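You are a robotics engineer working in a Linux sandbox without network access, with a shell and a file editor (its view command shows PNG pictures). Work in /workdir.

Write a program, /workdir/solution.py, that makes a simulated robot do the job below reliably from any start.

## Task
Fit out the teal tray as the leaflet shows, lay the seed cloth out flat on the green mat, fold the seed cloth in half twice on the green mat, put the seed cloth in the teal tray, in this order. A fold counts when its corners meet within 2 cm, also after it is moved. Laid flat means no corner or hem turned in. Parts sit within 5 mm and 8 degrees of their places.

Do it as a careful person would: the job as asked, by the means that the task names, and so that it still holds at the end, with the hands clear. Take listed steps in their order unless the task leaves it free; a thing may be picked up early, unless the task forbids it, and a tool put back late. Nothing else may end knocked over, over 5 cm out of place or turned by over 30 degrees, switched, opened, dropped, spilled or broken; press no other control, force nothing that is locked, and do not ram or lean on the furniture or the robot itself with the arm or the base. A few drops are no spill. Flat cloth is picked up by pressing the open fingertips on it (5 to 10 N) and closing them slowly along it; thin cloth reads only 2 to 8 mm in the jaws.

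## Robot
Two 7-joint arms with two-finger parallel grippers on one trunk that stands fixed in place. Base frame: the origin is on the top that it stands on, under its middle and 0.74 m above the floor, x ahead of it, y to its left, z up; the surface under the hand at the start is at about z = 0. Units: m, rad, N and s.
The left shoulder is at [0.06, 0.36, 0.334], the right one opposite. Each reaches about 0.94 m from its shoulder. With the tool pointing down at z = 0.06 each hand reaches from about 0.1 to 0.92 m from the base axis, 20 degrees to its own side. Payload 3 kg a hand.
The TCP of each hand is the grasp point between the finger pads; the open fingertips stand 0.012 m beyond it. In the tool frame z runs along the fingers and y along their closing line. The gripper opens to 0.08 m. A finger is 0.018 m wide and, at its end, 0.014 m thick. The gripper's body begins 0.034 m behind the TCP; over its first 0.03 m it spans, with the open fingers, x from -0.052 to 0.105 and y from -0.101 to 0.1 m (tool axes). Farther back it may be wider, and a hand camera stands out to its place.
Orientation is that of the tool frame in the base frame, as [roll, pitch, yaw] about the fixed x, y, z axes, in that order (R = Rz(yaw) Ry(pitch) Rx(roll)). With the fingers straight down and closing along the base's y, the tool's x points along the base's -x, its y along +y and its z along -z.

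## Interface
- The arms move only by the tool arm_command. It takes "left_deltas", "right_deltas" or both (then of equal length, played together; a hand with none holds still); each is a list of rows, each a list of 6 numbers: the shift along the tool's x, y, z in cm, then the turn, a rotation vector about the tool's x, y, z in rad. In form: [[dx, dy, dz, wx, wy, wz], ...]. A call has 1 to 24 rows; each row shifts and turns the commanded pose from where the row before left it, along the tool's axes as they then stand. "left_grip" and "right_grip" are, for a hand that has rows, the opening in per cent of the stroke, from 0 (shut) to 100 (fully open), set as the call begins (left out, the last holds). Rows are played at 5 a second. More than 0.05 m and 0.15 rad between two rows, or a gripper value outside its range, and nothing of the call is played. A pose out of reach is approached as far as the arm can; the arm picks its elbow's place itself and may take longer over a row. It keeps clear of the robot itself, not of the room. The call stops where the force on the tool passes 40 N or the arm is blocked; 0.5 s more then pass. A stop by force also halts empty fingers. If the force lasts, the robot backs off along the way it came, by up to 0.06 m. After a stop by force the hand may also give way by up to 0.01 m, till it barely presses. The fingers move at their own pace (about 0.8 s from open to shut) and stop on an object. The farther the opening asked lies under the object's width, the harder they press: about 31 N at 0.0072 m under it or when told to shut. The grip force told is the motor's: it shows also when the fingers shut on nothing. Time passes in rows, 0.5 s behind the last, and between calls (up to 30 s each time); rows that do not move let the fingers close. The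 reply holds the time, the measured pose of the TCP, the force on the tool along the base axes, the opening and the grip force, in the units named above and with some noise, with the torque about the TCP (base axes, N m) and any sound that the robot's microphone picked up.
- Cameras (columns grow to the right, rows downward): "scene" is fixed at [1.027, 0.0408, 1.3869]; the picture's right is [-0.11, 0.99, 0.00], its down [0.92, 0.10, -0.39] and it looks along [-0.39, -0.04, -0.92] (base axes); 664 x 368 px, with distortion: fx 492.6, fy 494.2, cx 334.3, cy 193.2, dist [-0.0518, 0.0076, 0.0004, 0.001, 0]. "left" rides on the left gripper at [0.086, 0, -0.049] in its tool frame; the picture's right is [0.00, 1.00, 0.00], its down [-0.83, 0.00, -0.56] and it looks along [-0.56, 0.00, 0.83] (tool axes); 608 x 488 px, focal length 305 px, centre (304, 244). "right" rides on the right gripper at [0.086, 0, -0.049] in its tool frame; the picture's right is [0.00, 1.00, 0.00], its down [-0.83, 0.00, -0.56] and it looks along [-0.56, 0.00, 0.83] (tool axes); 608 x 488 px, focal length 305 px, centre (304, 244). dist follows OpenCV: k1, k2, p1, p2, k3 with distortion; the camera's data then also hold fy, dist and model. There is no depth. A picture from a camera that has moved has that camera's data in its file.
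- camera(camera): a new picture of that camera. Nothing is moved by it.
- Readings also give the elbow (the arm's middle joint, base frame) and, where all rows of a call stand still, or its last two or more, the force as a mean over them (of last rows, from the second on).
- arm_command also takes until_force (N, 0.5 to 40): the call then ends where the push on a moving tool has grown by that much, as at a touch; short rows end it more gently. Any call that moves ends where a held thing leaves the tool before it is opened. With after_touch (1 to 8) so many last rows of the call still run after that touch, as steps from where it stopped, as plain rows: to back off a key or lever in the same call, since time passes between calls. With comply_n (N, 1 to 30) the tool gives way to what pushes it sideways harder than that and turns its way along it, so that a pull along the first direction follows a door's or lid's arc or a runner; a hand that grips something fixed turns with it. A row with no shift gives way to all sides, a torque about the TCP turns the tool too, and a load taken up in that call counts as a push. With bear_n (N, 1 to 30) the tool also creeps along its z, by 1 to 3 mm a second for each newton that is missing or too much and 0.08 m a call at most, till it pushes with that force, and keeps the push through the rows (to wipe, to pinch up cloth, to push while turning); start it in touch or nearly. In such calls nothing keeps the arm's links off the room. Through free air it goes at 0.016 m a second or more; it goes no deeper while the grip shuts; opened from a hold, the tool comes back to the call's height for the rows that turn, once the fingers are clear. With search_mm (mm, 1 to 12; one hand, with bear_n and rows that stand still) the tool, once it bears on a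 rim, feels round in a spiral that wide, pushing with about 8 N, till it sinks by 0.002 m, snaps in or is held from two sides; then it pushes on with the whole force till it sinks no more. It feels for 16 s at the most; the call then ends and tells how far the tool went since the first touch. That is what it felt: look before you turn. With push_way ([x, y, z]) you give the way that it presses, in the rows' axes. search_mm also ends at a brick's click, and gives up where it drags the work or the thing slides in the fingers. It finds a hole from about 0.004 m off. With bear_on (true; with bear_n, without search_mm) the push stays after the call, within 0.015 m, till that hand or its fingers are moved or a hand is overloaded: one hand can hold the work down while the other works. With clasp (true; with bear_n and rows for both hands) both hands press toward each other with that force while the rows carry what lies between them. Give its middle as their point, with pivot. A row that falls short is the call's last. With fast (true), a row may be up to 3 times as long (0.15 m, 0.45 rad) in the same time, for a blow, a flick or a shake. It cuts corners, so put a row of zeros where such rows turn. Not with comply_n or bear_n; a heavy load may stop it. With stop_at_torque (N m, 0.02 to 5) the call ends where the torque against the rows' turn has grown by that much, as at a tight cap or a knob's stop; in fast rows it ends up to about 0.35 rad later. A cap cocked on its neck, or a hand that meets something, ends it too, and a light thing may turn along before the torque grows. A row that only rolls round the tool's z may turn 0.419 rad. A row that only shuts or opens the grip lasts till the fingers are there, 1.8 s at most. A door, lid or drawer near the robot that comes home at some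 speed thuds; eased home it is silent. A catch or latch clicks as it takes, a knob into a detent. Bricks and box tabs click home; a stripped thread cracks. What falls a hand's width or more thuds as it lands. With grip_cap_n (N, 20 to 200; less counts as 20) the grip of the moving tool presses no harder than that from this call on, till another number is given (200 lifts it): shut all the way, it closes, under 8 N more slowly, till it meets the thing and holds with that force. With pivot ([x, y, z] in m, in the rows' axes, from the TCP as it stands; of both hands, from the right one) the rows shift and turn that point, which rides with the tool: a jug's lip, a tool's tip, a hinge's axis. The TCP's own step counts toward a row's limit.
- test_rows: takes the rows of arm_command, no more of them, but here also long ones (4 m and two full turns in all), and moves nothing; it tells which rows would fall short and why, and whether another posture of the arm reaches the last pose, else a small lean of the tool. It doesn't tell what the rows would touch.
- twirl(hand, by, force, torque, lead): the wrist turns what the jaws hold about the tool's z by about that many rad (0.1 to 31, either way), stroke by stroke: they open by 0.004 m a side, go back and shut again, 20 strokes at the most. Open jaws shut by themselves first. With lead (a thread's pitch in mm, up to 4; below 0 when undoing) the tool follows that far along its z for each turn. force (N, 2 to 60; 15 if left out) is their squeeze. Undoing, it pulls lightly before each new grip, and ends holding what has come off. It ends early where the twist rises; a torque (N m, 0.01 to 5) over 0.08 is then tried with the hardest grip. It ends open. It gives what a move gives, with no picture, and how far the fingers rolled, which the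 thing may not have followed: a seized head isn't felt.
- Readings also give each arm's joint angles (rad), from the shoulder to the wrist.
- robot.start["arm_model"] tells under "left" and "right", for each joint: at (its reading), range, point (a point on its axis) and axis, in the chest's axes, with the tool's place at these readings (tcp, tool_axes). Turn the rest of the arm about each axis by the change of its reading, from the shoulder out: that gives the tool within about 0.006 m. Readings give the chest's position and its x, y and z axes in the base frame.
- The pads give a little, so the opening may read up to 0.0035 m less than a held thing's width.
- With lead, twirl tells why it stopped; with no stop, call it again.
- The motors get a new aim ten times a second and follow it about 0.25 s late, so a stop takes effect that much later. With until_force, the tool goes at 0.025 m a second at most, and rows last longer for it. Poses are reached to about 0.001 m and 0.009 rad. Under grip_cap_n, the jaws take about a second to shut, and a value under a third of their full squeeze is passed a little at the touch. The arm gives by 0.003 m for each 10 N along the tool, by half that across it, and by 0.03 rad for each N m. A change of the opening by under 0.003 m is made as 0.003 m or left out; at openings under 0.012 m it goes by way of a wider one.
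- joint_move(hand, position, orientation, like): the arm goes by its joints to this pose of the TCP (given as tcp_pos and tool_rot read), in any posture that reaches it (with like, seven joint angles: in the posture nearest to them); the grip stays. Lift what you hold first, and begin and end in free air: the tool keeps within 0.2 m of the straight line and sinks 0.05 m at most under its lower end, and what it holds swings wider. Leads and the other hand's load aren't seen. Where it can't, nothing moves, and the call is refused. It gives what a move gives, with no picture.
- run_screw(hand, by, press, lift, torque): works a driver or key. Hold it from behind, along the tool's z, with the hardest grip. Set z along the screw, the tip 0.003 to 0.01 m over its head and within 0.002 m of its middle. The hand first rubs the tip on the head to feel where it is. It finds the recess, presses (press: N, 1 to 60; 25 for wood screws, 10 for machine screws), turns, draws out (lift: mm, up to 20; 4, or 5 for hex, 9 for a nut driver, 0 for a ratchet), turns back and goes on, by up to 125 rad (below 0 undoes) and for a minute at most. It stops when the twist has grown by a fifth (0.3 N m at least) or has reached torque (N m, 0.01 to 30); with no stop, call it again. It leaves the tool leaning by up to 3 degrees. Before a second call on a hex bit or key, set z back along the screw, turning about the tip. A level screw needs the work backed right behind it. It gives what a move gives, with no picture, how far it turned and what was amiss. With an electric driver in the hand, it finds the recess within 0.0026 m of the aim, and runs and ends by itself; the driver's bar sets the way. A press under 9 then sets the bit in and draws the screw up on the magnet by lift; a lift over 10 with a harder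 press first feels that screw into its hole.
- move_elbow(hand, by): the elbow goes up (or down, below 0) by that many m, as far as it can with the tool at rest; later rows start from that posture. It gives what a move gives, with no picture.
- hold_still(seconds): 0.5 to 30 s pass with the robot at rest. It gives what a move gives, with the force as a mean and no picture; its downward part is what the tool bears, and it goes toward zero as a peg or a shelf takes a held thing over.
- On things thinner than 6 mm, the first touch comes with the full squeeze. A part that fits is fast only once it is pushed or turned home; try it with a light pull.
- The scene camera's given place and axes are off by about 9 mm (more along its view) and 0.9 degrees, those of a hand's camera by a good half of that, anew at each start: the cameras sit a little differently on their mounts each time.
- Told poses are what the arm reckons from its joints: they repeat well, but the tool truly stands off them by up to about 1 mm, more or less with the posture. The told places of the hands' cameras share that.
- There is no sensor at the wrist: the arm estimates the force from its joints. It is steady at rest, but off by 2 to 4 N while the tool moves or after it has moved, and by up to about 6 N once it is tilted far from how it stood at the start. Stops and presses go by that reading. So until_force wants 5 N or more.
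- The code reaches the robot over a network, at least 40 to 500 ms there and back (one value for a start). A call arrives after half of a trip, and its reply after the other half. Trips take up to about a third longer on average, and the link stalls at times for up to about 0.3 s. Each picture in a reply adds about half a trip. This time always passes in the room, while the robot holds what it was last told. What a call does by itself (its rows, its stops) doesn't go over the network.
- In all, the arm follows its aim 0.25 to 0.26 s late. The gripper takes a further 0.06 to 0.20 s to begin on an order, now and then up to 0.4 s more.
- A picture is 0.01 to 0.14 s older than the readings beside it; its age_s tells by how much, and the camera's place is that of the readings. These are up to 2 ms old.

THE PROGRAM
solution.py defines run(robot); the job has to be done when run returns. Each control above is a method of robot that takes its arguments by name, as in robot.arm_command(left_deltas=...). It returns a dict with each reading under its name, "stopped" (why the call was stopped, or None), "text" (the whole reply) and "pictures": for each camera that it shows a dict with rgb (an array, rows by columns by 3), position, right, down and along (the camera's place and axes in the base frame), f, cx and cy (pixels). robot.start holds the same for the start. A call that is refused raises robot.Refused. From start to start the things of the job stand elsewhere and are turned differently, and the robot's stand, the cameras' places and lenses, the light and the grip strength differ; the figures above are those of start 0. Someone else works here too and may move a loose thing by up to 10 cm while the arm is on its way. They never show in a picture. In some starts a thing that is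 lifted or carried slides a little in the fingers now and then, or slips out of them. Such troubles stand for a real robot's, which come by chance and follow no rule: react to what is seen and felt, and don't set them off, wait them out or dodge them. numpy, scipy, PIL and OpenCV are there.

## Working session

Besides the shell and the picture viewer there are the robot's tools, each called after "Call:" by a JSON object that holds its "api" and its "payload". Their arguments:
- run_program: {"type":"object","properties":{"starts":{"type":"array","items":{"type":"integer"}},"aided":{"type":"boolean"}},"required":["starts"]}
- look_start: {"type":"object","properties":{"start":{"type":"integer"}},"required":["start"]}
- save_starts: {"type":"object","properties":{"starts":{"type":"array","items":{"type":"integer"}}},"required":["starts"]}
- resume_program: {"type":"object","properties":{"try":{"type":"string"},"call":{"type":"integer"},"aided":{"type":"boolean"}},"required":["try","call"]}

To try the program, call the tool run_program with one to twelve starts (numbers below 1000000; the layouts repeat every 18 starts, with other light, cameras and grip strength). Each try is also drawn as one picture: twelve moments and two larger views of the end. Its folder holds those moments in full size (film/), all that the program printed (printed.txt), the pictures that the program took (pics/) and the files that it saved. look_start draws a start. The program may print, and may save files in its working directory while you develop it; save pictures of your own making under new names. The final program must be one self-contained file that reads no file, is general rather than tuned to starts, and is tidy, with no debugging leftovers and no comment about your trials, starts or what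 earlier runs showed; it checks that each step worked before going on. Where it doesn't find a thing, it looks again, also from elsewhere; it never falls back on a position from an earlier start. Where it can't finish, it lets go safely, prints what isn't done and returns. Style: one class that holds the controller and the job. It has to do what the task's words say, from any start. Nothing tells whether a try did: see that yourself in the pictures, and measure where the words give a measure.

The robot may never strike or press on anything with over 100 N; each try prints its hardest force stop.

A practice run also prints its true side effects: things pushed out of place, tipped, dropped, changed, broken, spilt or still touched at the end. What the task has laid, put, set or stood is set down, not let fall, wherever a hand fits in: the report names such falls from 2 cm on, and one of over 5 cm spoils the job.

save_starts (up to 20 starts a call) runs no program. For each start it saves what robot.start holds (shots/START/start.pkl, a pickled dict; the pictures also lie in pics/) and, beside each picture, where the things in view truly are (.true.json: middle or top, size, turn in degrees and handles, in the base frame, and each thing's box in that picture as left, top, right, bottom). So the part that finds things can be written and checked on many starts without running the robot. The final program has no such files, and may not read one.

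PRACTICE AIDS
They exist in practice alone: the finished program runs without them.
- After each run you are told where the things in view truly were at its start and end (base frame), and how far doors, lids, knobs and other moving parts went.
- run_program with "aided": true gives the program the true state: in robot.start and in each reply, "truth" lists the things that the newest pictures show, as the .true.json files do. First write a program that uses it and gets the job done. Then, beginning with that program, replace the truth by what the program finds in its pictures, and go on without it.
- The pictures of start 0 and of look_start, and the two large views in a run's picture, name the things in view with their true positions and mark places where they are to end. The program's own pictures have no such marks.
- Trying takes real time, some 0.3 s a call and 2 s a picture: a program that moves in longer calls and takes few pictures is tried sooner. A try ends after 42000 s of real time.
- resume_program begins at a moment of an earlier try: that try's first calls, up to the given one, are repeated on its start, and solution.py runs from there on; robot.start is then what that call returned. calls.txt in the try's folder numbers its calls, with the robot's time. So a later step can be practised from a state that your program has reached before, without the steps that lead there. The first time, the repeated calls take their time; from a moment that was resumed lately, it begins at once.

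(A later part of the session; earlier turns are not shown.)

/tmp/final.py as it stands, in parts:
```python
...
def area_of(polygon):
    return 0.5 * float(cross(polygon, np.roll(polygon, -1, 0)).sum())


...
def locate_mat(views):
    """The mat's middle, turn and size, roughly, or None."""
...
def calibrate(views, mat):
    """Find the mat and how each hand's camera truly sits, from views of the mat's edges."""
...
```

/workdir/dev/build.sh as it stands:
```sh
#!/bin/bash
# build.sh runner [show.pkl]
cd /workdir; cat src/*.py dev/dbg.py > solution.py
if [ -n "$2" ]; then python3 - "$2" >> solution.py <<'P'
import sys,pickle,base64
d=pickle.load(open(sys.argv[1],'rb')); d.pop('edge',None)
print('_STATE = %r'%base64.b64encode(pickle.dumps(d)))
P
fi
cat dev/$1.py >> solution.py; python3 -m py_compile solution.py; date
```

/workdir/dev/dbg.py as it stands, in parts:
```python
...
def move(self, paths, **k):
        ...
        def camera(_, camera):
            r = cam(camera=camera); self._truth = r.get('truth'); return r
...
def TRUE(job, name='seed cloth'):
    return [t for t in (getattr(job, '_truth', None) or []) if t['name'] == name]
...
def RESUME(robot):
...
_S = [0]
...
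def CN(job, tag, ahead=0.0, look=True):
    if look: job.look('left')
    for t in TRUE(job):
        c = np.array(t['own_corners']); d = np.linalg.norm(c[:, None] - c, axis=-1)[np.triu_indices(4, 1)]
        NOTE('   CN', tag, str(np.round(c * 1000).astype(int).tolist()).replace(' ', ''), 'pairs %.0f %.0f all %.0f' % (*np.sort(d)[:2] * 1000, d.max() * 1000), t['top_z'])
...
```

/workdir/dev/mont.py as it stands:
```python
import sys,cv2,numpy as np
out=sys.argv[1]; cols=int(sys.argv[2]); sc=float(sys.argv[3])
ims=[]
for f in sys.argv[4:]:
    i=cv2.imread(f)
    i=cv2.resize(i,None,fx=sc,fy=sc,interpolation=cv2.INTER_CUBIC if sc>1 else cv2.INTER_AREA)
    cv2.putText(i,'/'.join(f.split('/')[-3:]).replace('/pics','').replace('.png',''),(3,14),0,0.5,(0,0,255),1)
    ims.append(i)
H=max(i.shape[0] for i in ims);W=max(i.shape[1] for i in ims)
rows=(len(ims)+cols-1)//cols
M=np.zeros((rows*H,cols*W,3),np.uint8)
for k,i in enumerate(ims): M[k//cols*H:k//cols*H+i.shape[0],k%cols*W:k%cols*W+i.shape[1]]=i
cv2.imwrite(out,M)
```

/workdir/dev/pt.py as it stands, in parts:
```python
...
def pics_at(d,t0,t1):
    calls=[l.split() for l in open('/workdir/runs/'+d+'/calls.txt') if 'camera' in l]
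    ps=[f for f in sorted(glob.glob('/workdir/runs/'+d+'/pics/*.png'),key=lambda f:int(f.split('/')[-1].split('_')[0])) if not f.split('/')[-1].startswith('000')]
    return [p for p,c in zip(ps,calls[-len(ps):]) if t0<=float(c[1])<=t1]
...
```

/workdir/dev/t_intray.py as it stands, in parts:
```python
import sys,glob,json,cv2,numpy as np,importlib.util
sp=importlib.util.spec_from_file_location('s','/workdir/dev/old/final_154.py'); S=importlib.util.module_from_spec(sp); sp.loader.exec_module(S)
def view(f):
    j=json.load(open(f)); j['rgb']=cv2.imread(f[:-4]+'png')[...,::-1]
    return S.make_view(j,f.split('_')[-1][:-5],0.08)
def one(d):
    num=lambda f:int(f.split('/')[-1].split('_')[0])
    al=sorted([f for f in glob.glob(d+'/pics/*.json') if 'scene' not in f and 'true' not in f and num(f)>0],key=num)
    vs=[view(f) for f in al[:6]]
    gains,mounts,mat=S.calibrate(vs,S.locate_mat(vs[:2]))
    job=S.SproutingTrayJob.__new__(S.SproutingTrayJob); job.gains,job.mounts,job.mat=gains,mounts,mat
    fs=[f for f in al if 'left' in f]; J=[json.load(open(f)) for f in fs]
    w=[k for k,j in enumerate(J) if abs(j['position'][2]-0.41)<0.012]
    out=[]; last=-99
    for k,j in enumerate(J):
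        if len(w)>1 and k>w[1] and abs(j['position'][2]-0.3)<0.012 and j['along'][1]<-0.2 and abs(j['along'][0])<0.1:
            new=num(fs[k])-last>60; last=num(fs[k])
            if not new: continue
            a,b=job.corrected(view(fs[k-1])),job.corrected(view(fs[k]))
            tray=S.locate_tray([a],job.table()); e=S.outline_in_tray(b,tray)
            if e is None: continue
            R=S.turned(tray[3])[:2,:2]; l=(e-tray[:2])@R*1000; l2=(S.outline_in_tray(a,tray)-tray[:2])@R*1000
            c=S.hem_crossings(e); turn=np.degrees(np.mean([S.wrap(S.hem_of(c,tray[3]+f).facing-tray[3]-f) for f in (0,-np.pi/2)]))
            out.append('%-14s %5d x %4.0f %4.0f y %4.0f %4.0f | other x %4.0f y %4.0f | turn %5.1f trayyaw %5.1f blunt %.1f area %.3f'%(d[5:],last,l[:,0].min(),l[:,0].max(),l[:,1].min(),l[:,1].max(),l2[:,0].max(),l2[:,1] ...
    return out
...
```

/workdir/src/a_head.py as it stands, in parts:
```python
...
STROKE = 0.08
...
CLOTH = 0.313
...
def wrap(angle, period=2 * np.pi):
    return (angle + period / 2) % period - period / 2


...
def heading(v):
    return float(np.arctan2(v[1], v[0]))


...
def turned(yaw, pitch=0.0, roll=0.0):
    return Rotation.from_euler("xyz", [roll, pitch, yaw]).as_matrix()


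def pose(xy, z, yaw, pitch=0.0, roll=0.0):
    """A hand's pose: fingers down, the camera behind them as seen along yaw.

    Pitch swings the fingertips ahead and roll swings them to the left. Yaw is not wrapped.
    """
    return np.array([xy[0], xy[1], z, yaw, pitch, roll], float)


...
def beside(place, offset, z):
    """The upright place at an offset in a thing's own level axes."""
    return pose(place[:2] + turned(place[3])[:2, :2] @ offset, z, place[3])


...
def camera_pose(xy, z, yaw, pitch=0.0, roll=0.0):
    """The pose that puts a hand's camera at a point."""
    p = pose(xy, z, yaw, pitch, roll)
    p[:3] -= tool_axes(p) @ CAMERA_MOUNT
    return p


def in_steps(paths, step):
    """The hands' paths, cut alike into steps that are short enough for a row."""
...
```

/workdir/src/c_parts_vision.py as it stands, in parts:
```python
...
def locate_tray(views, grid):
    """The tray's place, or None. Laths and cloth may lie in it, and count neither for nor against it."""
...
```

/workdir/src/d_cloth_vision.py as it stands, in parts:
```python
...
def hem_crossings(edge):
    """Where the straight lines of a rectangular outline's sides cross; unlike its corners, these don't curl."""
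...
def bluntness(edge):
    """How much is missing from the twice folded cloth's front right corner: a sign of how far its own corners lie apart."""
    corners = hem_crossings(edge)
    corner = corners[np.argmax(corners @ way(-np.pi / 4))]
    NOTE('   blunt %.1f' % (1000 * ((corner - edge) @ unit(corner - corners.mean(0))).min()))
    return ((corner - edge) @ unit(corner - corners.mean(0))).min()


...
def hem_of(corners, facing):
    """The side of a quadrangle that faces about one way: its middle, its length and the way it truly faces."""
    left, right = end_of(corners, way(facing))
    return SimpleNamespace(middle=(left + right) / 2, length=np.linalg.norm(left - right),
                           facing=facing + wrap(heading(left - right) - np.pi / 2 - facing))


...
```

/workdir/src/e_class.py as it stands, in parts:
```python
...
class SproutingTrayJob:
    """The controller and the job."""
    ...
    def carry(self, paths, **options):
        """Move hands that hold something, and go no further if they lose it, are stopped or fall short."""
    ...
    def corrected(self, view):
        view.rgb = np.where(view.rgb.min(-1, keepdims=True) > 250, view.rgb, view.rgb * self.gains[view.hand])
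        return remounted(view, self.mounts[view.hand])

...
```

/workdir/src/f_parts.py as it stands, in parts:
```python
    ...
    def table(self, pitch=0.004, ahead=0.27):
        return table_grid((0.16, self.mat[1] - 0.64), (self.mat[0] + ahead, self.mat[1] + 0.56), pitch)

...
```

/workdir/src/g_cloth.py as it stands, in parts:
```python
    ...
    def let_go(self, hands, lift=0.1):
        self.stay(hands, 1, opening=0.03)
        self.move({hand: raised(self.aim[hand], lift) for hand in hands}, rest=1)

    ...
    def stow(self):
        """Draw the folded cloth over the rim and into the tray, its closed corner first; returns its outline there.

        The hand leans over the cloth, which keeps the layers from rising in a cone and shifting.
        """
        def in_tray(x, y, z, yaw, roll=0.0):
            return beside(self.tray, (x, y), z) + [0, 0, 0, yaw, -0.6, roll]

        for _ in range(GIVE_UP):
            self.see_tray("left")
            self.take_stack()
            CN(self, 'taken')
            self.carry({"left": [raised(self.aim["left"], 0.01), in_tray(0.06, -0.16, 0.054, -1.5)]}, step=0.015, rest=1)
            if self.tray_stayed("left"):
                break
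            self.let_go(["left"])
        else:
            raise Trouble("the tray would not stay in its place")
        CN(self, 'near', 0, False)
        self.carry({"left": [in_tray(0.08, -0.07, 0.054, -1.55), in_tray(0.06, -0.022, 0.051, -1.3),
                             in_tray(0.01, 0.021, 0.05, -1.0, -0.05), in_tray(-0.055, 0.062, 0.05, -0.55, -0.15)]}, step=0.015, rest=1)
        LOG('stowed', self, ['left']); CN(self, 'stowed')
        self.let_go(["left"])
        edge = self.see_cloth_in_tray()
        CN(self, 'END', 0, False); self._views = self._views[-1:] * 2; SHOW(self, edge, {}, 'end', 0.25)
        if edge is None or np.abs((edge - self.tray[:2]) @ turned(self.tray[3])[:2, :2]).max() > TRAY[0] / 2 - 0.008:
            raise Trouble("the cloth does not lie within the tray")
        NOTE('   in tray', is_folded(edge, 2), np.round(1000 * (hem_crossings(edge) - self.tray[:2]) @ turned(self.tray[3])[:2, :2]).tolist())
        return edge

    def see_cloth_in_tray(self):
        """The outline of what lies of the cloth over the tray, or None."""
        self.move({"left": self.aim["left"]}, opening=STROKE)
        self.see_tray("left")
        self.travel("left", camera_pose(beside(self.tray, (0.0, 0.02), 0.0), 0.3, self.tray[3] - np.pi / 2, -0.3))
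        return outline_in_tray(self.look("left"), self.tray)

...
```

View /workdir/v/holds.png

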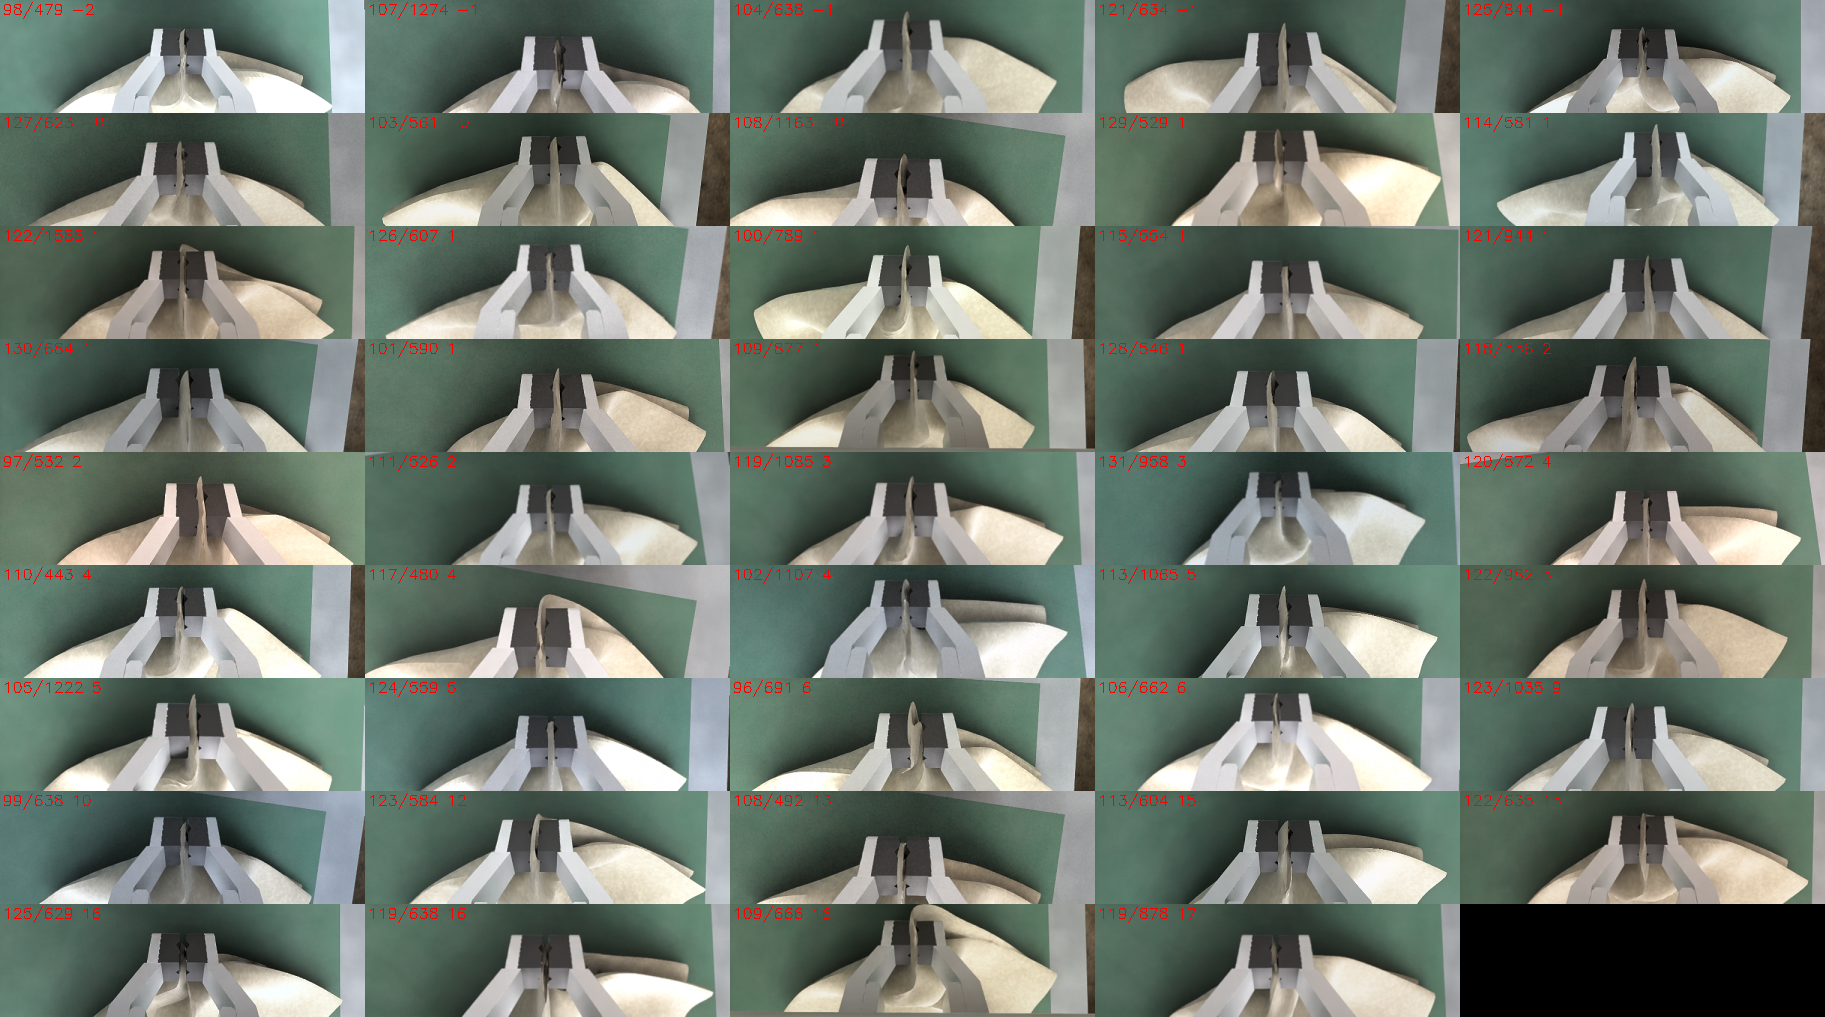

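```bash
cd /workdir && cat > dev/mkstow.py <<'P'
"""mkstow.py run_dir pic : state for resuming at the look before the stack is drawn into the tray"""
import sys,glob,json,pickle,numpy as np
sys.path.insert(0,'/workdir/dev')
from t_intray import S,view
d='runs/'+sys.argv[1]; n=int(sys.argv[2])
num=lambda f:int(f.split('/')[-1].split('_')[0])
al=sorted([f for f in glob.glob(d+'/pics/*.json') if 'scene' not in f and 'true' not in f and num(f)>0],key=num)
cams=[l.split() for l in open(d+'/calls.txt') if l.split()[-1]=='camera']
assert len(cams)==len(al),(len(cams),len(al))
k=[num(f) for f in al].index(n)
vs=[view(f) for f in al[:6]]
gains,mounts,mat=S.calibrate(vs,S.locate_mat(vs[:2]))
job=S.SproutingTrayJob.__new__(S.SproutingTrayJob); job.gains,job.mounts,job.mat=gains,mounts,mat
tray=S.locate_tray([job.corrected(view(al[k-3]))],job.table())
aim={'left':S.pose((0,0),0,-1.5),'right':S.pose((0,0),0,1.57)}
pickle.dump(dict(mat=mat,gains=gains,mounts=mounts,tray=tray,aim=aim,truth=[]),open(f'/tmp/stow_{sys.argv[1]}_{n}.pkl','wb'))
print(sys.argv[1],n,'call',cams[k][0],np.round(tray,3))
P
for a in "154_start122 635" "154_start123 584" "154_start125 629" "154_start127 623" "139_start98 479" "154_start129 529" "140_start108 492" "154_start121 634"; do python3 dev/mkstow.py $a; done
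cat > dev/r_stow.py <<'P'

def run(robot):
    job = RESUME(robot)
    T = lambda x, y, z, yaw, roll=0.0: beside(job.tray, (x, y), z) + [0, 0, 0, yaw, -0.6, roll]
    job.aim['left'] = T(0.06, -0.16, 0.054, -1.5)
    job.carry({"left": [T(*p) for p in PATH]}, step=0.015, rest=1)
    CN(job, 'stowed')
    job.let_go(["left"])
    e = job.see_cloth_in_tray(); tray = job.tray
    l = (e - tray[:2]) @ turned(tray[3])[:2, :2] * 1000; c = hem_crossings(e)
    turn = np.degrees(np.mean([wrap(hem_of(c, tray[3] + f).facing - tray[3] - f) for f in (0, -np.pi / 2)]))
    print('x %4.0f %4.0f y %4.0f %4.0f turn %5.1f blunt %.1f area %.3f' % (l[:, 0].min(), l[:, 0].max(), l[:, 1].min(), l[:, 1].max(), turn, 1000 * bluntness(e), area_of(e) / CLOTH ** 2))
PATH = [(0.08, -0.07, 0.054, -1.55), (0.06, -0.022, 0.051, -1.3), (0.01, 0.018, 0.05, -1.03, -0.05), (-0.055, 0.057, 0.05, -0.68, -0.15)]
P
dev/build.sh r_stow /tmp/stow_154_start122_635.pkl
```

```text
154_start122 635 call 581 [ 0.513  0.323  0.016 -0.06  -0.     0.   ]
154_start123 584 call 530 [ 0.519  0.327  0.016 -0.031 -0.    -0.   ]
154_start125 629 call 575 [ 0.528  0.374  0.016 -0.073 -0.     0.   ]
154_start127 623 call 569 [ 0.544  0.331  0.016 -0.101 -0.     0.   ]
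139_start98 479 call 429 [ 0.536  0.331  0.016 -0.105 -0.     0.   ]
154_start129 529 call 478 [ 0.559  0.326  0.016 -0.217 -0.     0.   ]
140_start108 492 call 440 [ 0.519  0.327  0.016  0.062 -0.     0.   ]
154_start121 634 call 579 [ 0.541  0.321  0.015  0.045 -0.    -0.   ]
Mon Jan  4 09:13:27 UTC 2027
```

Call:
{"api": "resume_program", "payload": {"try": "154_start122", "call": 581, "aided": true}}

```text
start 122: the program ran to its end; ended at 1031 s after 12 calls; force stops 1, the hardest at 40 N; side effects: none; picture: runs/155_start122/film.png
truly, at the start (base frame, m): teal tray middle [0.507, 0.321, 0.016], turned 87.0 degrees; bamboo lath middle [0.511, -0.497, 0.011], turned 165.0 degrees; bamboo lath middle [0.546, -0.349, 0.022], turned 88.0 degrees; bamboo lath middle [0.548, -0.295, 0.022], turned 88.0 degrees; bamboo lath middle [0.549, -0.241, 0.022], turned 88.0 degrees; white seed label middle [0.379, -0.286, 0.049], turned 88.0 degrees; seed cloth middle [0.446, 0.018, 0.025], its own corners [[0.547, 0.01, 0.008], [0.459, 0.01, 0.001], [0.386, 0.028, 0.001], [0.476, -0.001, 0.039]], 16% lying open; green mat top [0.51, 0.005, 0.0], turned 90.0 degrees; teal tray top [0.514, 0.321, 0.016], turned 87.0 degrees; parts board middle [0.517, -0.321, 0.014], turned 88.0 degrees; leaflet middle [0.194, -0.019, 0.133], turned 93.0 degrees
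truly, at the end (base frame, m): teal tray middle [0.507, 0.323, 0.016], turned 87.0 degrees; bamboo lath middle [0.511, 0.245, 0.01], turned -94.0 degrees; bamboo lath middle [0.512, 0.296, 0.01], turned 87.0 degrees; bamboo lath middle [0.516, 0.349, 0.01], turned 87.0 degrees; bamboo lath middle [0.518, 0.4, 0.01], turned 86.0 degrees; white seed label middle [0.392, 0.329, 0.053], turned 87.0 degrees; seed cloth middle [0.525, 0.335, 0.021], its own corners [[0.616, 0.279, 0.022], [0.608, 0.276, 0.022], [0.612, 0.275, 0.024], [0.615, 0.278, 0.023]], 25% lying open; green mat top [0.51, 0.005, 0.0], turned 90.0 degrees; teal tray top [0.514, 0.323, 0.016], turned 87.0 degrees; parts board middle [0.517, -0.321, 0.014], turned 88.0 degrees
x  -78  106 y  -77  111 turn  13.6 blunt 7.2 area 0.255
```

```bash
cd /workdir; d=$(ls -d runs/155_*); cat $d/printed.txt $d/log.txt; dev/build.sh r_stow /tmp/stow_139_start98_479.pkl
```

```text
x  -78  106 y  -77  111 turn  13.6 blunt 7.2 area 0.255
   CN stowed [[616,280,21],[608,276,21],[612,276,23],[615,278,22]] pairs 2 4 all 9 0.06
   tray [513.5 323.2] -3.5 ([0.514, 0.323, 0.016], 87.0)
   blunt 7.2
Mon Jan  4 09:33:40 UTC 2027
```

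Call:
{"api": "resume_program", "payload": {"try": "139_start98", "call": 429, "aided": true}}

```text
start 98: the program ran to its end; ended at 759 s after 12 calls; force stops 0; side effects: none; picture: runs/156_start98/film.png
truly, at the start (base frame, m): teal tray middle [0.53, 0.331, 0.016], turned 84.0 degrees; bamboo lath middle [0.58, -0.466, 0.016], turned 148.0 degrees; bamboo lath middle [0.547, -0.345, 0.022], turned 94.0 degrees; bamboo lath middle [0.543, -0.291, 0.022], turned 94.0 degrees; bamboo lath middle [0.599, -0.211, 0.016], turned 101.0 degrees; white seed label middle [0.374, -0.3, 0.049], turned 94.0 degrees; seed cloth middle [0.433, 0.049, 0.026], its own corners [[0.541, 0.042, 0.011], [0.457, 0.052, 0.002], [0.346, 0.091, 0.001], [0.447, 0.005, 0.024]], 15% lying open; green mat top [0.51, 0.005, 0.0], turned 90.0 degrees; teal tray top [0.537, 0.33, 0.016], turned 84.0 degrees; parts board middle [0.515, -0.32, 0.014], turned 94.0 degrees; leaflet middle [0.196, -0.021, 0.133], turned 81.0 degrees
truly, at the end (base frame, m): teal tray middle [0.53, 0.33, 0.016], turned 84.0 degrees; bamboo lath middle [0.528, 0.252, 0.01], turned -96.0 degrees; bamboo lath middle [0.534, 0.304, 0.01], turned -96.0 degrees; bamboo lath middle [0.544, 0.408, 0.01], turned -96.0 degrees; bamboo lath middle [0.539, 0.356, 0.01], turned -96.0 degrees; white seed label middle [0.415, 0.342, 0.053], turned 81.0 degrees; seed cloth middle [0.53, 0.326, 0.021], its own corners [[0.599, 0.246, 0.018], [0.585, 0.242, 0.017], [0.595, 0.241, 0.021], [0.599, 0.244, 0.019]], 25% lying open; green mat top [0.51, 0.005, 0.0], turned 90.0 degrees; teal tray top [0.536, 0.329, 0.016], turned 84.0 degrees; parts board middle [0.515, -0.32, 0.014], turned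 94.0 degrees
x  -94   77 y  -83   80 turn  -1.7 blunt 5.3 area 0.257
```

```bash
cd /workdir; d=$(ls -d runs/156_*); cat $d/printed.txt $d/log.txt; cp dev/old/final_154.py solution.py
```

```text
x  -94   77 y  -83   80 turn  -1.7 blunt 5.3 area 0.257
   CN stowed [[599,245,18],[585,242,17],[595,241,21],[599,244,19]] pairs 1 5 all 14 0.063
   tray [535.9 330.3] -6.0 ([0.536, 0.329, 0.016], 84.0)
   blunt 5.3
```

```bash
cd /workdir && cat > dev/r_stow2.py <<'P'

def run(robot):
    job = RESUME(robot)
    T = lambda x, y, z, yaw, roll=0.0: beside(job.tray, (x, y), z) + [0, 0, 0, yaw, -0.6, roll]
    job.aim['left'] = T(0.06, -0.16, 0.054, -1.5)
    job.move({'right': [camera_pose(beside(job.tray, (0.12, -0.42), 0), 0.25, 1.8, 0.2), camera_pose(beside(job.tray, (0.12, -0.42), 0), 0.14, 1.8, 0.4)]}, opening=STROKE)
    line = in_steps({'left': np.vstack([job.aim['left']] + [T(*p) for p in PATH])}, 0.035)['left']
    loc = lambda p: np.round((np.array(p)[:2] - job.tray[:2]) @ turned(job.tray[3])[:2, :2] * 1000)
    for p in line:
        job.carry({"left": p}, step=0.015)
        r = robot.camera(camera='right'); job._truth = r['truth']; _S[0] += 1
        cv2.imwrite('snap_%02d.png' % _S[0], np.array(r['pictures']['right']['rgb'])[::-1, ::-1, ::-1][60:330, 130:480])
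        for t in TRUE(job):
            c = np.mean(t['own_corners'], 0); print(loc(p), loc(c), round(c[2] * 1000), round(np.degrees(heading(loc(c) - loc(p)))), end=' | ')
    job.let_go(["left"])
PATH = [(0.08, -0.07, 0.054, -1.55), (0.06, -0.022, 0.051, -1.3), (0.01, 0.021, 0.05, -1.0, -0.05), (-0.055, 0.062, 0.05, -0.55, -0.15)]
P
dev/build.sh r_stow2 /tmp/stow_139_start98_479.pkl
```

```text
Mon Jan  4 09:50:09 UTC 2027
```

Call:
{"api": "resume_program", "payload": {"try": "139_start98", "call": 429, "aided": true}}

```text
start 98: the program ran to its end; ended at 763 s after 30 calls; force stops 0; side effects: none; picture: runs/157_start98/film.png
truly, at the start (base frame, m): teal tray middle [0.53, 0.331, 0.016], turned 84.0 degrees; bamboo lath middle [0.58, -0.466, 0.016], turned 148.0 degrees; bamboo lath middle [0.547, -0.345, 0.022], turned 94.0 degrees; bamboo lath middle [0.543, -0.291, 0.022], turned 94.0 degrees; bamboo lath middle [0.599, -0.211, 0.016], turned 101.0 degrees; white seed label middle [0.374, -0.3, 0.049], turned 94.0 degrees; seed cloth middle [0.433, 0.049, 0.026], its own corners [[0.541, 0.042, 0.011], [0.457, 0.052, 0.002], [0.346, 0.091, 0.001], [0.447, 0.005, 0.024]], 15% lying open; green mat top [0.51, 0.005, 0.0], turned 90.0 degrees; teal tray top [0.537, 0.33, 0.016], turned 84.0 degrees; parts board middle [0.515, -0.32, 0.014], turned 94.0 degrees; leaflet middle [0.196, -0.021, 0.133], turned 81.0 degrees
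truly, at the end (base frame, m): teal tray middle [0.53, 0.33, 0.016], turned 84.0 degrees; bamboo lath middle [0.528, 0.252, 0.01], turned -96.0 degrees; bamboo lath middle [0.534, 0.304, 0.01], turned -96.0 degrees; bamboo lath middle [0.544, 0.408, 0.01], turned -96.0 degrees; bamboo lath middle [0.539, 0.356, 0.01], turned -96.0 degrees; white seed label middle [0.415, 0.342, 0.053], turned 81.0 degrees; seed cloth middle [0.532, 0.332, 0.021], its own corners [[0.6, 0.251, 0.018], [0.587, 0.248, 0.017], [0.596, 0.246, 0.021], [0.601, 0.249, 0.019]], 26% lying open; green mat top [0.51, 0.005, 0.0], turned 90.0 degrees; teal tray top [0.536, 0.329, 0.016], turned 84.0 degrees; parts board middle [0.515, -0.32, 0.014], turned 94.0 degrees; leaflet middle [0.196, -0.021, 0.133], turned 81.0 degrees
[  60. -160.] [  85. -331.] 2 -82 | [  67. -130.] [  77. -303.] 2 -87 | [  73. -100.] [  70. -275.] 2 -91 | [ 80. -70.] [  70. -244.] 2 -93 | [ 70. -46.] [  88. -220.] 2 -84 | [ 60. -22.] [ 102. -193.] 2 -76 | [43. -8.] [ 109. -171.] 1 -68 | [27.  7.] [ 101. -148.] 8 -64 | [10. 21.] [  94. -139.] 37 -62 | [-6. 31.] [  95. -118.] 38 -56 | [-23.  41.] [  92. -102.] 15 -51 | [-39.  52.] [ 82. -88.] 19 -49 | [-55.  62.] [ 69. -75.] 19 -48 |
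```

```bash
cd /workdir && dev/build.sh r_stow2 /tmp/stow_154_start122_635.pkl
```

```text
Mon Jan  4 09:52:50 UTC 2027
```

Call:
{"api": "resume_program", "payload": {"try": "154_start122", "call": 581, "aided": true}}

```text
start 122: the program ran to its end; ended at 1034 s after 30 calls; force stops 0; side effects: none; picture: runs/158_start122/film.png
truly, at the start (base frame, m): teal tray middle [0.507, 0.321, 0.016], turned 87.0 degrees; bamboo lath middle [0.511, -0.497, 0.011], turned 165.0 degrees; bamboo lath middle [0.546, -0.349, 0.022], turned 88.0 degrees; bamboo lath middle [0.548, -0.295, 0.022], turned 88.0 degrees; bamboo lath middle [0.549, -0.241, 0.022], turned 88.0 degrees; white seed label middle [0.379, -0.286, 0.049], turned 88.0 degrees; seed cloth middle [0.446, 0.018, 0.025], its own corners [[0.547, 0.01, 0.008], [0.459, 0.01, 0.001], [0.386, 0.028, 0.001], [0.476, -0.001, 0.039]], 16% lying open; green mat top [0.51, 0.005, 0.0], turned 90.0 degrees; teal tray top [0.514, 0.321, 0.016], turned 87.0 degrees; parts board middle [0.517, -0.321, 0.014], turned 88.0 degrees; leaflet middle [0.194, -0.019, 0.133], turned 93.0 degrees
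truly, at the end (base frame, m): teal tray middle [0.507, 0.323, 0.016], turned 87.0 degrees; bamboo lath middle [0.511, 0.245, 0.01], turned -94.0 degrees; bamboo lath middle [0.512, 0.296, 0.01], turned 87.0 degrees; bamboo lath middle [0.516, 0.349, 0.01], turned 87.0 degrees; bamboo lath middle [0.518, 0.4, 0.01], turned 86.0 degrees; white seed label middle [0.392, 0.329, 0.053], turned 87.0 degrees; seed cloth middle [0.526, 0.34, 0.021], its own corners [[0.616, 0.285, 0.022], [0.61, 0.282, 0.021], [0.613, 0.282, 0.024], [0.616, 0.285, 0.023]], 26% lying open; green mat top [0.51, 0.005, 0.0], turned 90.0 degrees; teal tray top [0.514, 0.323, 0.016], turned 87.0 degrees; parts board middle [0.517, -0.321, 0.014], turned 88.0 degrees; leaflet middle [0.194, -0.019, 0.133], turned 93.0 degrees
[  60. -160.] [ 103. -328.] 6 -76 | [  67. -130.] [  97. -301.] 6 -80 | [  73. -100.] [  95. -272.] 6 -83 | [ 80. -70.] [  99. -245.] 6 -84 | [ 70. -46.] [ 116. -217.] 5 -75 | [ 60. -22.] [ 131. -186.] 2 -67 | [43. -8.] [ 135. -159.] 2 -59 | [27.  7.] [ 135. -130.] 8 -52 | [10. 21.] [ 146. -100.] 23 -42 | [-6. 31.] [138. -80.] 40 -38 | [-22.  42.] [119. -64.] 46 -37 | [-39.  52.] [112. -48.] 34 -34 | [-55.  62.] [103. -33.] 22 -31 |
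```

```bash
cd /workdir && cp dev/old/final_154.py solution.py; python3 dev/mont.py v/stowtrack.png 5 1 $(ls runs/157_*/snap_*.png | tail -10) $(ls runs/158_*/snap_*.png | tail -10)
```

```text
(no output)
```

View /workdir/v/stowtrack.png

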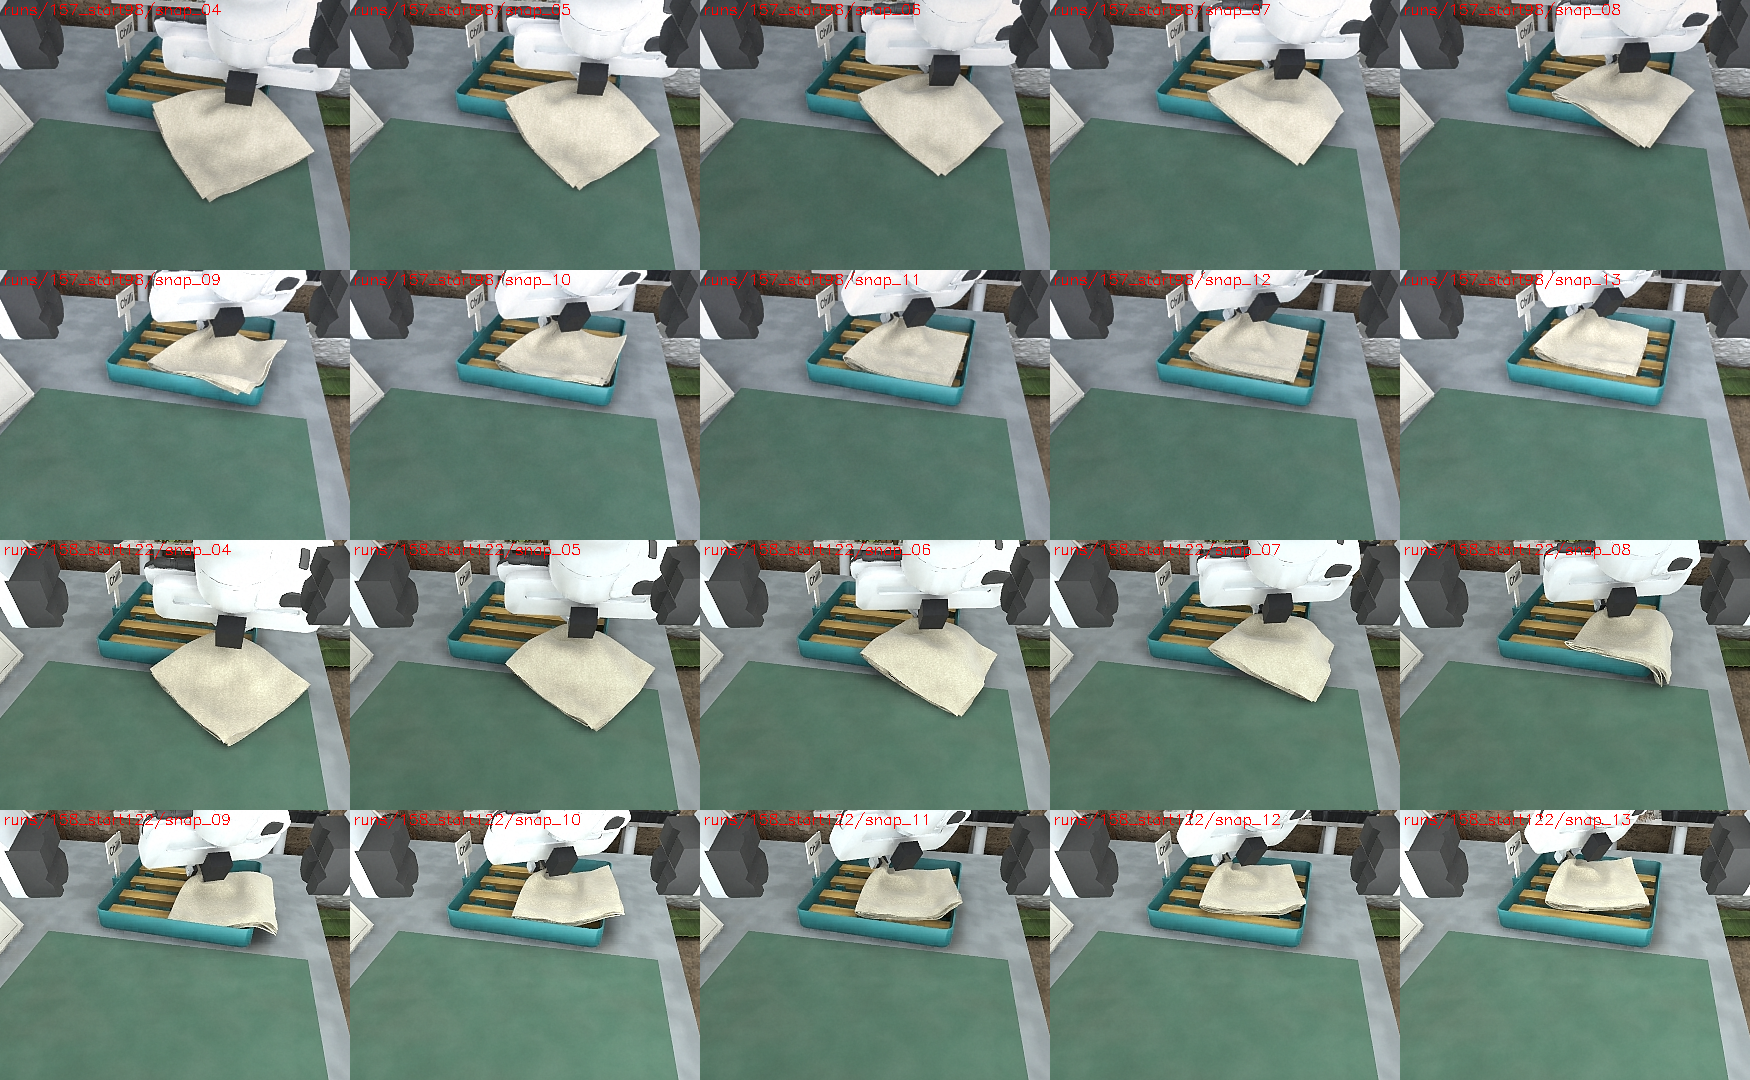

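```bash
cd /workdir && sed -i 's/^PATH = .*/PATH = [(0.06, -0.07, 0.054, -1.58), (0.047, -0.022, 0.051, -1.37), (0.008, 0.022, 0.05, -1.05, -0.05), (-0.054, 0.06, 0.05, -0.55, -0.15)]/' dev/r_stow.py && dev/build.sh r_stow /tmp/stow_154_start122_635.pkl
```

```text
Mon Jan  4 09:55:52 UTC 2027
```

Call:
{"api": "resume_program", "payload": {"try": "154_start122", "call": 581, "aided": true}}

```text
start 122: the program ran to its end; ended at 1030 s after 12 calls; force stops 0; side effects: none; picture: runs/159_start122/film.png
truly, at the start (base frame, m): teal tray middle [0.507, 0.321, 0.016], turned 87.0 degrees; bamboo lath middle [0.511, -0.497, 0.011], turned 165.0 degrees; bamboo lath middle [0.546, -0.349, 0.022], turned 88.0 degrees; bamboo lath middle [0.548, -0.295, 0.022], turned 88.0 degrees; bamboo lath middle [0.549, -0.241, 0.022], turned 88.0 degrees; white seed label middle [0.379, -0.286, 0.049], turned 88.0 degrees; seed cloth middle [0.446, 0.018, 0.025], its own corners [[0.547, 0.01, 0.008], [0.459, 0.01, 0.001], [0.386, 0.028, 0.001], [0.476, -0.001, 0.039]], 16% lying open; green mat top [0.51, 0.005, 0.0], turned 90.0 degrees; teal tray top [0.514, 0.321, 0.016], turned 87.0 degrees; parts board middle [0.517, -0.321, 0.014], turned 88.0 degrees; leaflet middle [0.194, -0.019, 0.133], turned 93.0 degrees
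truly, at the end (base frame, m): teal tray middle [0.507, 0.323, 0.016], turned 87.0 degrees; bamboo lath middle [0.511, 0.245, 0.01], turned -94.0 degrees; bamboo lath middle [0.512, 0.296, 0.01], turned 87.0 degrees; bamboo lath middle [0.516, 0.349, 0.01], turned 87.0 degrees; bamboo lath middle [0.518, 0.4, 0.01], turned 86.0 degrees; white seed label middle [0.392, 0.329, 0.053], turned 87.0 degrees; seed cloth middle [0.521, 0.332, 0.02], its own corners [[0.606, 0.269, 0.019], [0.598, 0.265, 0.019], [0.602, 0.266, 0.021], [0.605, 0.268, 0.021]], 25% lying open; green mat top [0.51, 0.005, 0.0], turned 90.0 degrees; teal tray top [0.514, 0.323, 0.016], turned 87.0 degrees; parts board middle [0.517, -0.321, 0.014], turned 88.0 degrees; leaflet middle [0.194, -0.019, 0.133], turned 93.0 degrees
x  -81   97 y  -76  105 turn   9.3 blunt 3.1 area 0.256
```

```bash
cd /workdir && dev/build.sh r_stow /tmp/stow_139_start98_479.pkl
```

```text
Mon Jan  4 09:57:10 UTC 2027
```

Call:
{"api": "resume_program", "payload": {"try": "139_start98", "call": 429, "aided": true}}

```text
start 98: the program ran to its end; ended at 758 s after 12 calls; force stops 0; side effects: none; picture: runs/160_start98/film.png
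truly, at the start (base frame, m): teal tray middle [0.53, 0.331, 0.016], turned 84.0 degrees; bamboo lath middle [0.58, -0.466, 0.016], turned 148.0 degrees; bamboo lath middle [0.547, -0.345, 0.022], turned 94.0 degrees; bamboo lath middle [0.543, -0.291, 0.022], turned 94.0 degrees; bamboo lath middle [0.599, -0.211, 0.016], turned 101.0 degrees; white seed label middle [0.374, -0.3, 0.049], turned 94.0 degrees; seed cloth middle [0.433, 0.049, 0.026], its own corners [[0.541, 0.042, 0.011], [0.457, 0.052, 0.002], [0.346, 0.091, 0.001], [0.447, 0.005, 0.024]], 15% lying open; green mat top [0.51, 0.005, 0.0], turned 90.0 degrees; teal tray top [0.537, 0.33, 0.016], turned 84.0 degrees; parts board middle [0.515, -0.32, 0.014], turned 94.0 degrees; leaflet middle [0.196, -0.021, 0.133], turned 81.0 degrees
truly, at the end (base frame, m): teal tray middle [0.53, 0.33, 0.016], turned 84.0 degrees; bamboo lath middle [0.528, 0.252, 0.01], turned -96.0 degrees; bamboo lath middle [0.534, 0.304, 0.01], turned -96.0 degrees; bamboo lath middle [0.544, 0.408, 0.01], turned -96.0 degrees; bamboo lath middle [0.539, 0.356, 0.01], turned -96.0 degrees; white seed label middle [0.415, 0.341, 0.053], turned 81.0 degrees; seed cloth middle [0.53, 0.328, 0.021], its own corners [[0.595, 0.243, 0.018], [0.581, 0.24, 0.017], [0.59, 0.239, 0.022], [0.595, 0.241, 0.02]], 26% lying open; green mat top [0.51, 0.005, 0.0], turned 90.0 degrees; teal tray top [0.536, 0.329, 0.016], turned 84.0 degrees; parts board middle [0.515, -0.32, 0.014], turned 94.0 degrees
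x  -96   79 y  -88   85 turn  -4.6 blunt 4.8 area 0.256
```

```bash
cd /workdir && cp dev/old/final_154.py solution.py
```

```text
(no output)
```

```bash
cd /workdir && sed -i 's/^PATH = .*/PATH = [(0.056, -0.07, 0.054, -1.58), (0.042, -0.023, 0.051, -1.37), (0.005, 0.019, 0.05, -1.05, -0.05), (-0.053, 0.057, 0.05, -0.58, -0.15)]/' dev/r_stow.py && dev/build.sh r_stow /tmp/stow_154_start122_635.pkl
```

```text
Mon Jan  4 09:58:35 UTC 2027
```

Call:
{"api": "resume_program", "payload": {"try": "154_start122", "call": 581, "aided": true}}

```text
start 122: the program ran to its end; ended at 1030 s after 12 calls; force stops 0; side effects: none; picture: runs/161_start122/film.png
truly, at the start (base frame, m): teal tray middle [0.507, 0.321, 0.016], turned 87.0 degrees; bamboo lath middle [0.511, -0.497, 0.011], turned 165.0 degrees; bamboo lath middle [0.546, -0.349, 0.022], turned 88.0 degrees; bamboo lath middle [0.548, -0.295, 0.022], turned 88.0 degrees; bamboo lath middle [0.549, -0.241, 0.022], turned 88.0 degrees; white seed label middle [0.379, -0.286, 0.049], turned 88.0 degrees; seed cloth middle [0.446, 0.018, 0.025], its own corners [[0.547, 0.01, 0.008], [0.459, 0.01, 0.001], [0.386, 0.028, 0.001], [0.476, -0.001, 0.039]], 16% lying open; green mat top [0.51, 0.005, 0.0], turned 90.0 degrees; teal tray top [0.514, 0.321, 0.016], turned 87.0 degrees; parts board middle [0.517, -0.321, 0.014], turned 88.0 degrees; leaflet middle [0.194, -0.019, 0.133], turned 93.0 degrees
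truly, at the end (base frame, m): teal tray middle [0.507, 0.323, 0.016], turned 87.0 degrees; bamboo lath middle [0.511, 0.245, 0.01], turned -94.0 degrees; bamboo lath middle [0.512, 0.296, 0.01], turned 87.0 degrees; bamboo lath middle [0.516, 0.349, 0.01], turned 87.0 degrees; bamboo lath middle [0.518, 0.4, 0.01], turned 86.0 degrees; white seed label middle [0.392, 0.329, 0.053], turned 87.0 degrees; seed cloth middle [0.519, 0.328, 0.02], its own corners [[0.603, 0.262, 0.021], [0.595, 0.258, 0.021], [0.598, 0.258, 0.023], [0.602, 0.26, 0.022]], 26% lying open; green mat top [0.51, 0.005, 0.0], turned 90.0 degrees; teal tray top [0.514, 0.323, 0.016], turned 87.0 degrees; parts board middle [0.517, -0.321, 0.014], turned 88.0 degrees; leaflet middle [0.194, -0.019, 0.133], turned 93.0 degrees
x  -79   95 y  -79   98 turn   7.7 blunt 1.1 area 0.255
```

```bash
cd /workdir && dev/build.sh r_stow /tmp/stow_139_start98_479.pkl
```

```text
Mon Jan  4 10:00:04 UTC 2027
```

Call:
{"api": "resume_program", "payload": {"try": "139_start98", "call": 429, "aided": true}}

```text
start 98: the program ran to its end; ended at 758 s after 12 calls; force stops 0; side effects: none; picture: runs/162_start98/film.png
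truly, at the start (base frame, m): teal tray middle [0.53, 0.331, 0.016], turned 84.0 degrees; bamboo lath middle [0.58, -0.466, 0.016], turned 148.0 degrees; bamboo lath middle [0.547, -0.345, 0.022], turned 94.0 degrees; bamboo lath middle [0.543, -0.291, 0.022], turned 94.0 degrees; bamboo lath middle [0.599, -0.211, 0.016], turned 101.0 degrees; white seed label middle [0.374, -0.3, 0.049], turned 94.0 degrees; seed cloth middle [0.433, 0.049, 0.026], its own corners [[0.541, 0.042, 0.011], [0.457, 0.052, 0.002], [0.346, 0.091, 0.001], [0.447, 0.005, 0.024]], 15% lying open; green mat top [0.51, 0.005, 0.0], turned 90.0 degrees; teal tray top [0.537, 0.33, 0.016], turned 84.0 degrees; parts board middle [0.515, -0.32, 0.014], turned 94.0 degrees; leaflet middle [0.196, -0.021, 0.133], turned 81.0 degrees
truly, at the end (base frame, m): teal tray middle [0.53, 0.33, 0.016], turned 84.0 degrees; bamboo lath middle [0.528, 0.252, 0.01], turned -96.0 degrees; bamboo lath middle [0.534, 0.304, 0.01], turned -96.0 degrees; bamboo lath middle [0.544, 0.408, 0.01], turned -96.0 degrees; bamboo lath middle [0.539, 0.356, 0.01], turned -96.0 degrees; white seed label middle [0.415, 0.342, 0.053], turned 81.0 degrees; seed cloth middle [0.529, 0.324, 0.021], its own corners [[0.593, 0.239, 0.019], [0.579, 0.236, 0.017], [0.588, 0.236, 0.022], [0.593, 0.238, 0.02]], 26% lying open; green mat top [0.51, 0.005, 0.0], turned 90.0 degrees; teal tray top [0.536, 0.329, 0.016], turned 84.0 degrees; parts board middle [0.515, -0.32, 0.014], turned 94.0 degrees
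x  -98   77 y  -89   81 turn  -4.9 blunt 3.7 area 0.258
```

```bash
cd /workdir && cp dev/old/final_154.py solution.py
```

```text
(no output)
```

```bash
cd /workdir && cp -r src dev/old/src_154 && python3 - <<'P'
s=open('src/g_cloth.py').read()
old="""        self.carry({"left": [in_tray(0.08, -0.07, 0.054, -1.55), in_tray(0.06, -0.022, 0.051, -1.3),
                             in_tray(0.01, 0.021, 0.05, -1.0, -0.05), in_tray(-0.055, 0.062, 0.05, -0.55, -0.15)]}, step=0.015, rest=1)
"""
new="""        self.carry({"left": [in_tray(0.056, -0.07, 0.054, -1.58), in_tray(0.042, -0.023, 0.051, -1.37),
                             in_tray(0.005, 0.019, 0.05, -1.05, -0.05), in_tray(-0.053, 0.057, 0.05, -0.58, -0.15)]}, step=0.015, rest=1)
"""
assert old in s
open('src/g_cloth.py','w').write(s.replace(old,new))
P
python3 dev/final.py && cp solution.py dev/old/final_163.py && diff dev/old/final_154.py solution.py
```

```text
2093 lines; longest 155
2008,2009c2008,2009
<         self.carry({"left": [in_tray(0.08, -0.07, 0.054, -1.55), in_tray(0.06, -0.022, 0.051, -1.3),
<                              in_tray(0.01, 0.021, 0.05, -1.0, -0.05), in_tray(-0.055, 0.062, 0.05, -0.55, -0.15)]}, step=0.015, rest=1)
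---
>         self.carry({"left": [in_tray(0.056, -0.07, 0.054, -1.58), in_tray(0.042, -0.023, 0.051, -1.37),
>                              in_tray(0.005, 0.019, 0.05, -1.05, -0.05), in_tray(-0.053, 0.057, 0.05, -0.58, -0.15)]}, step=0.015, rest=1)
```

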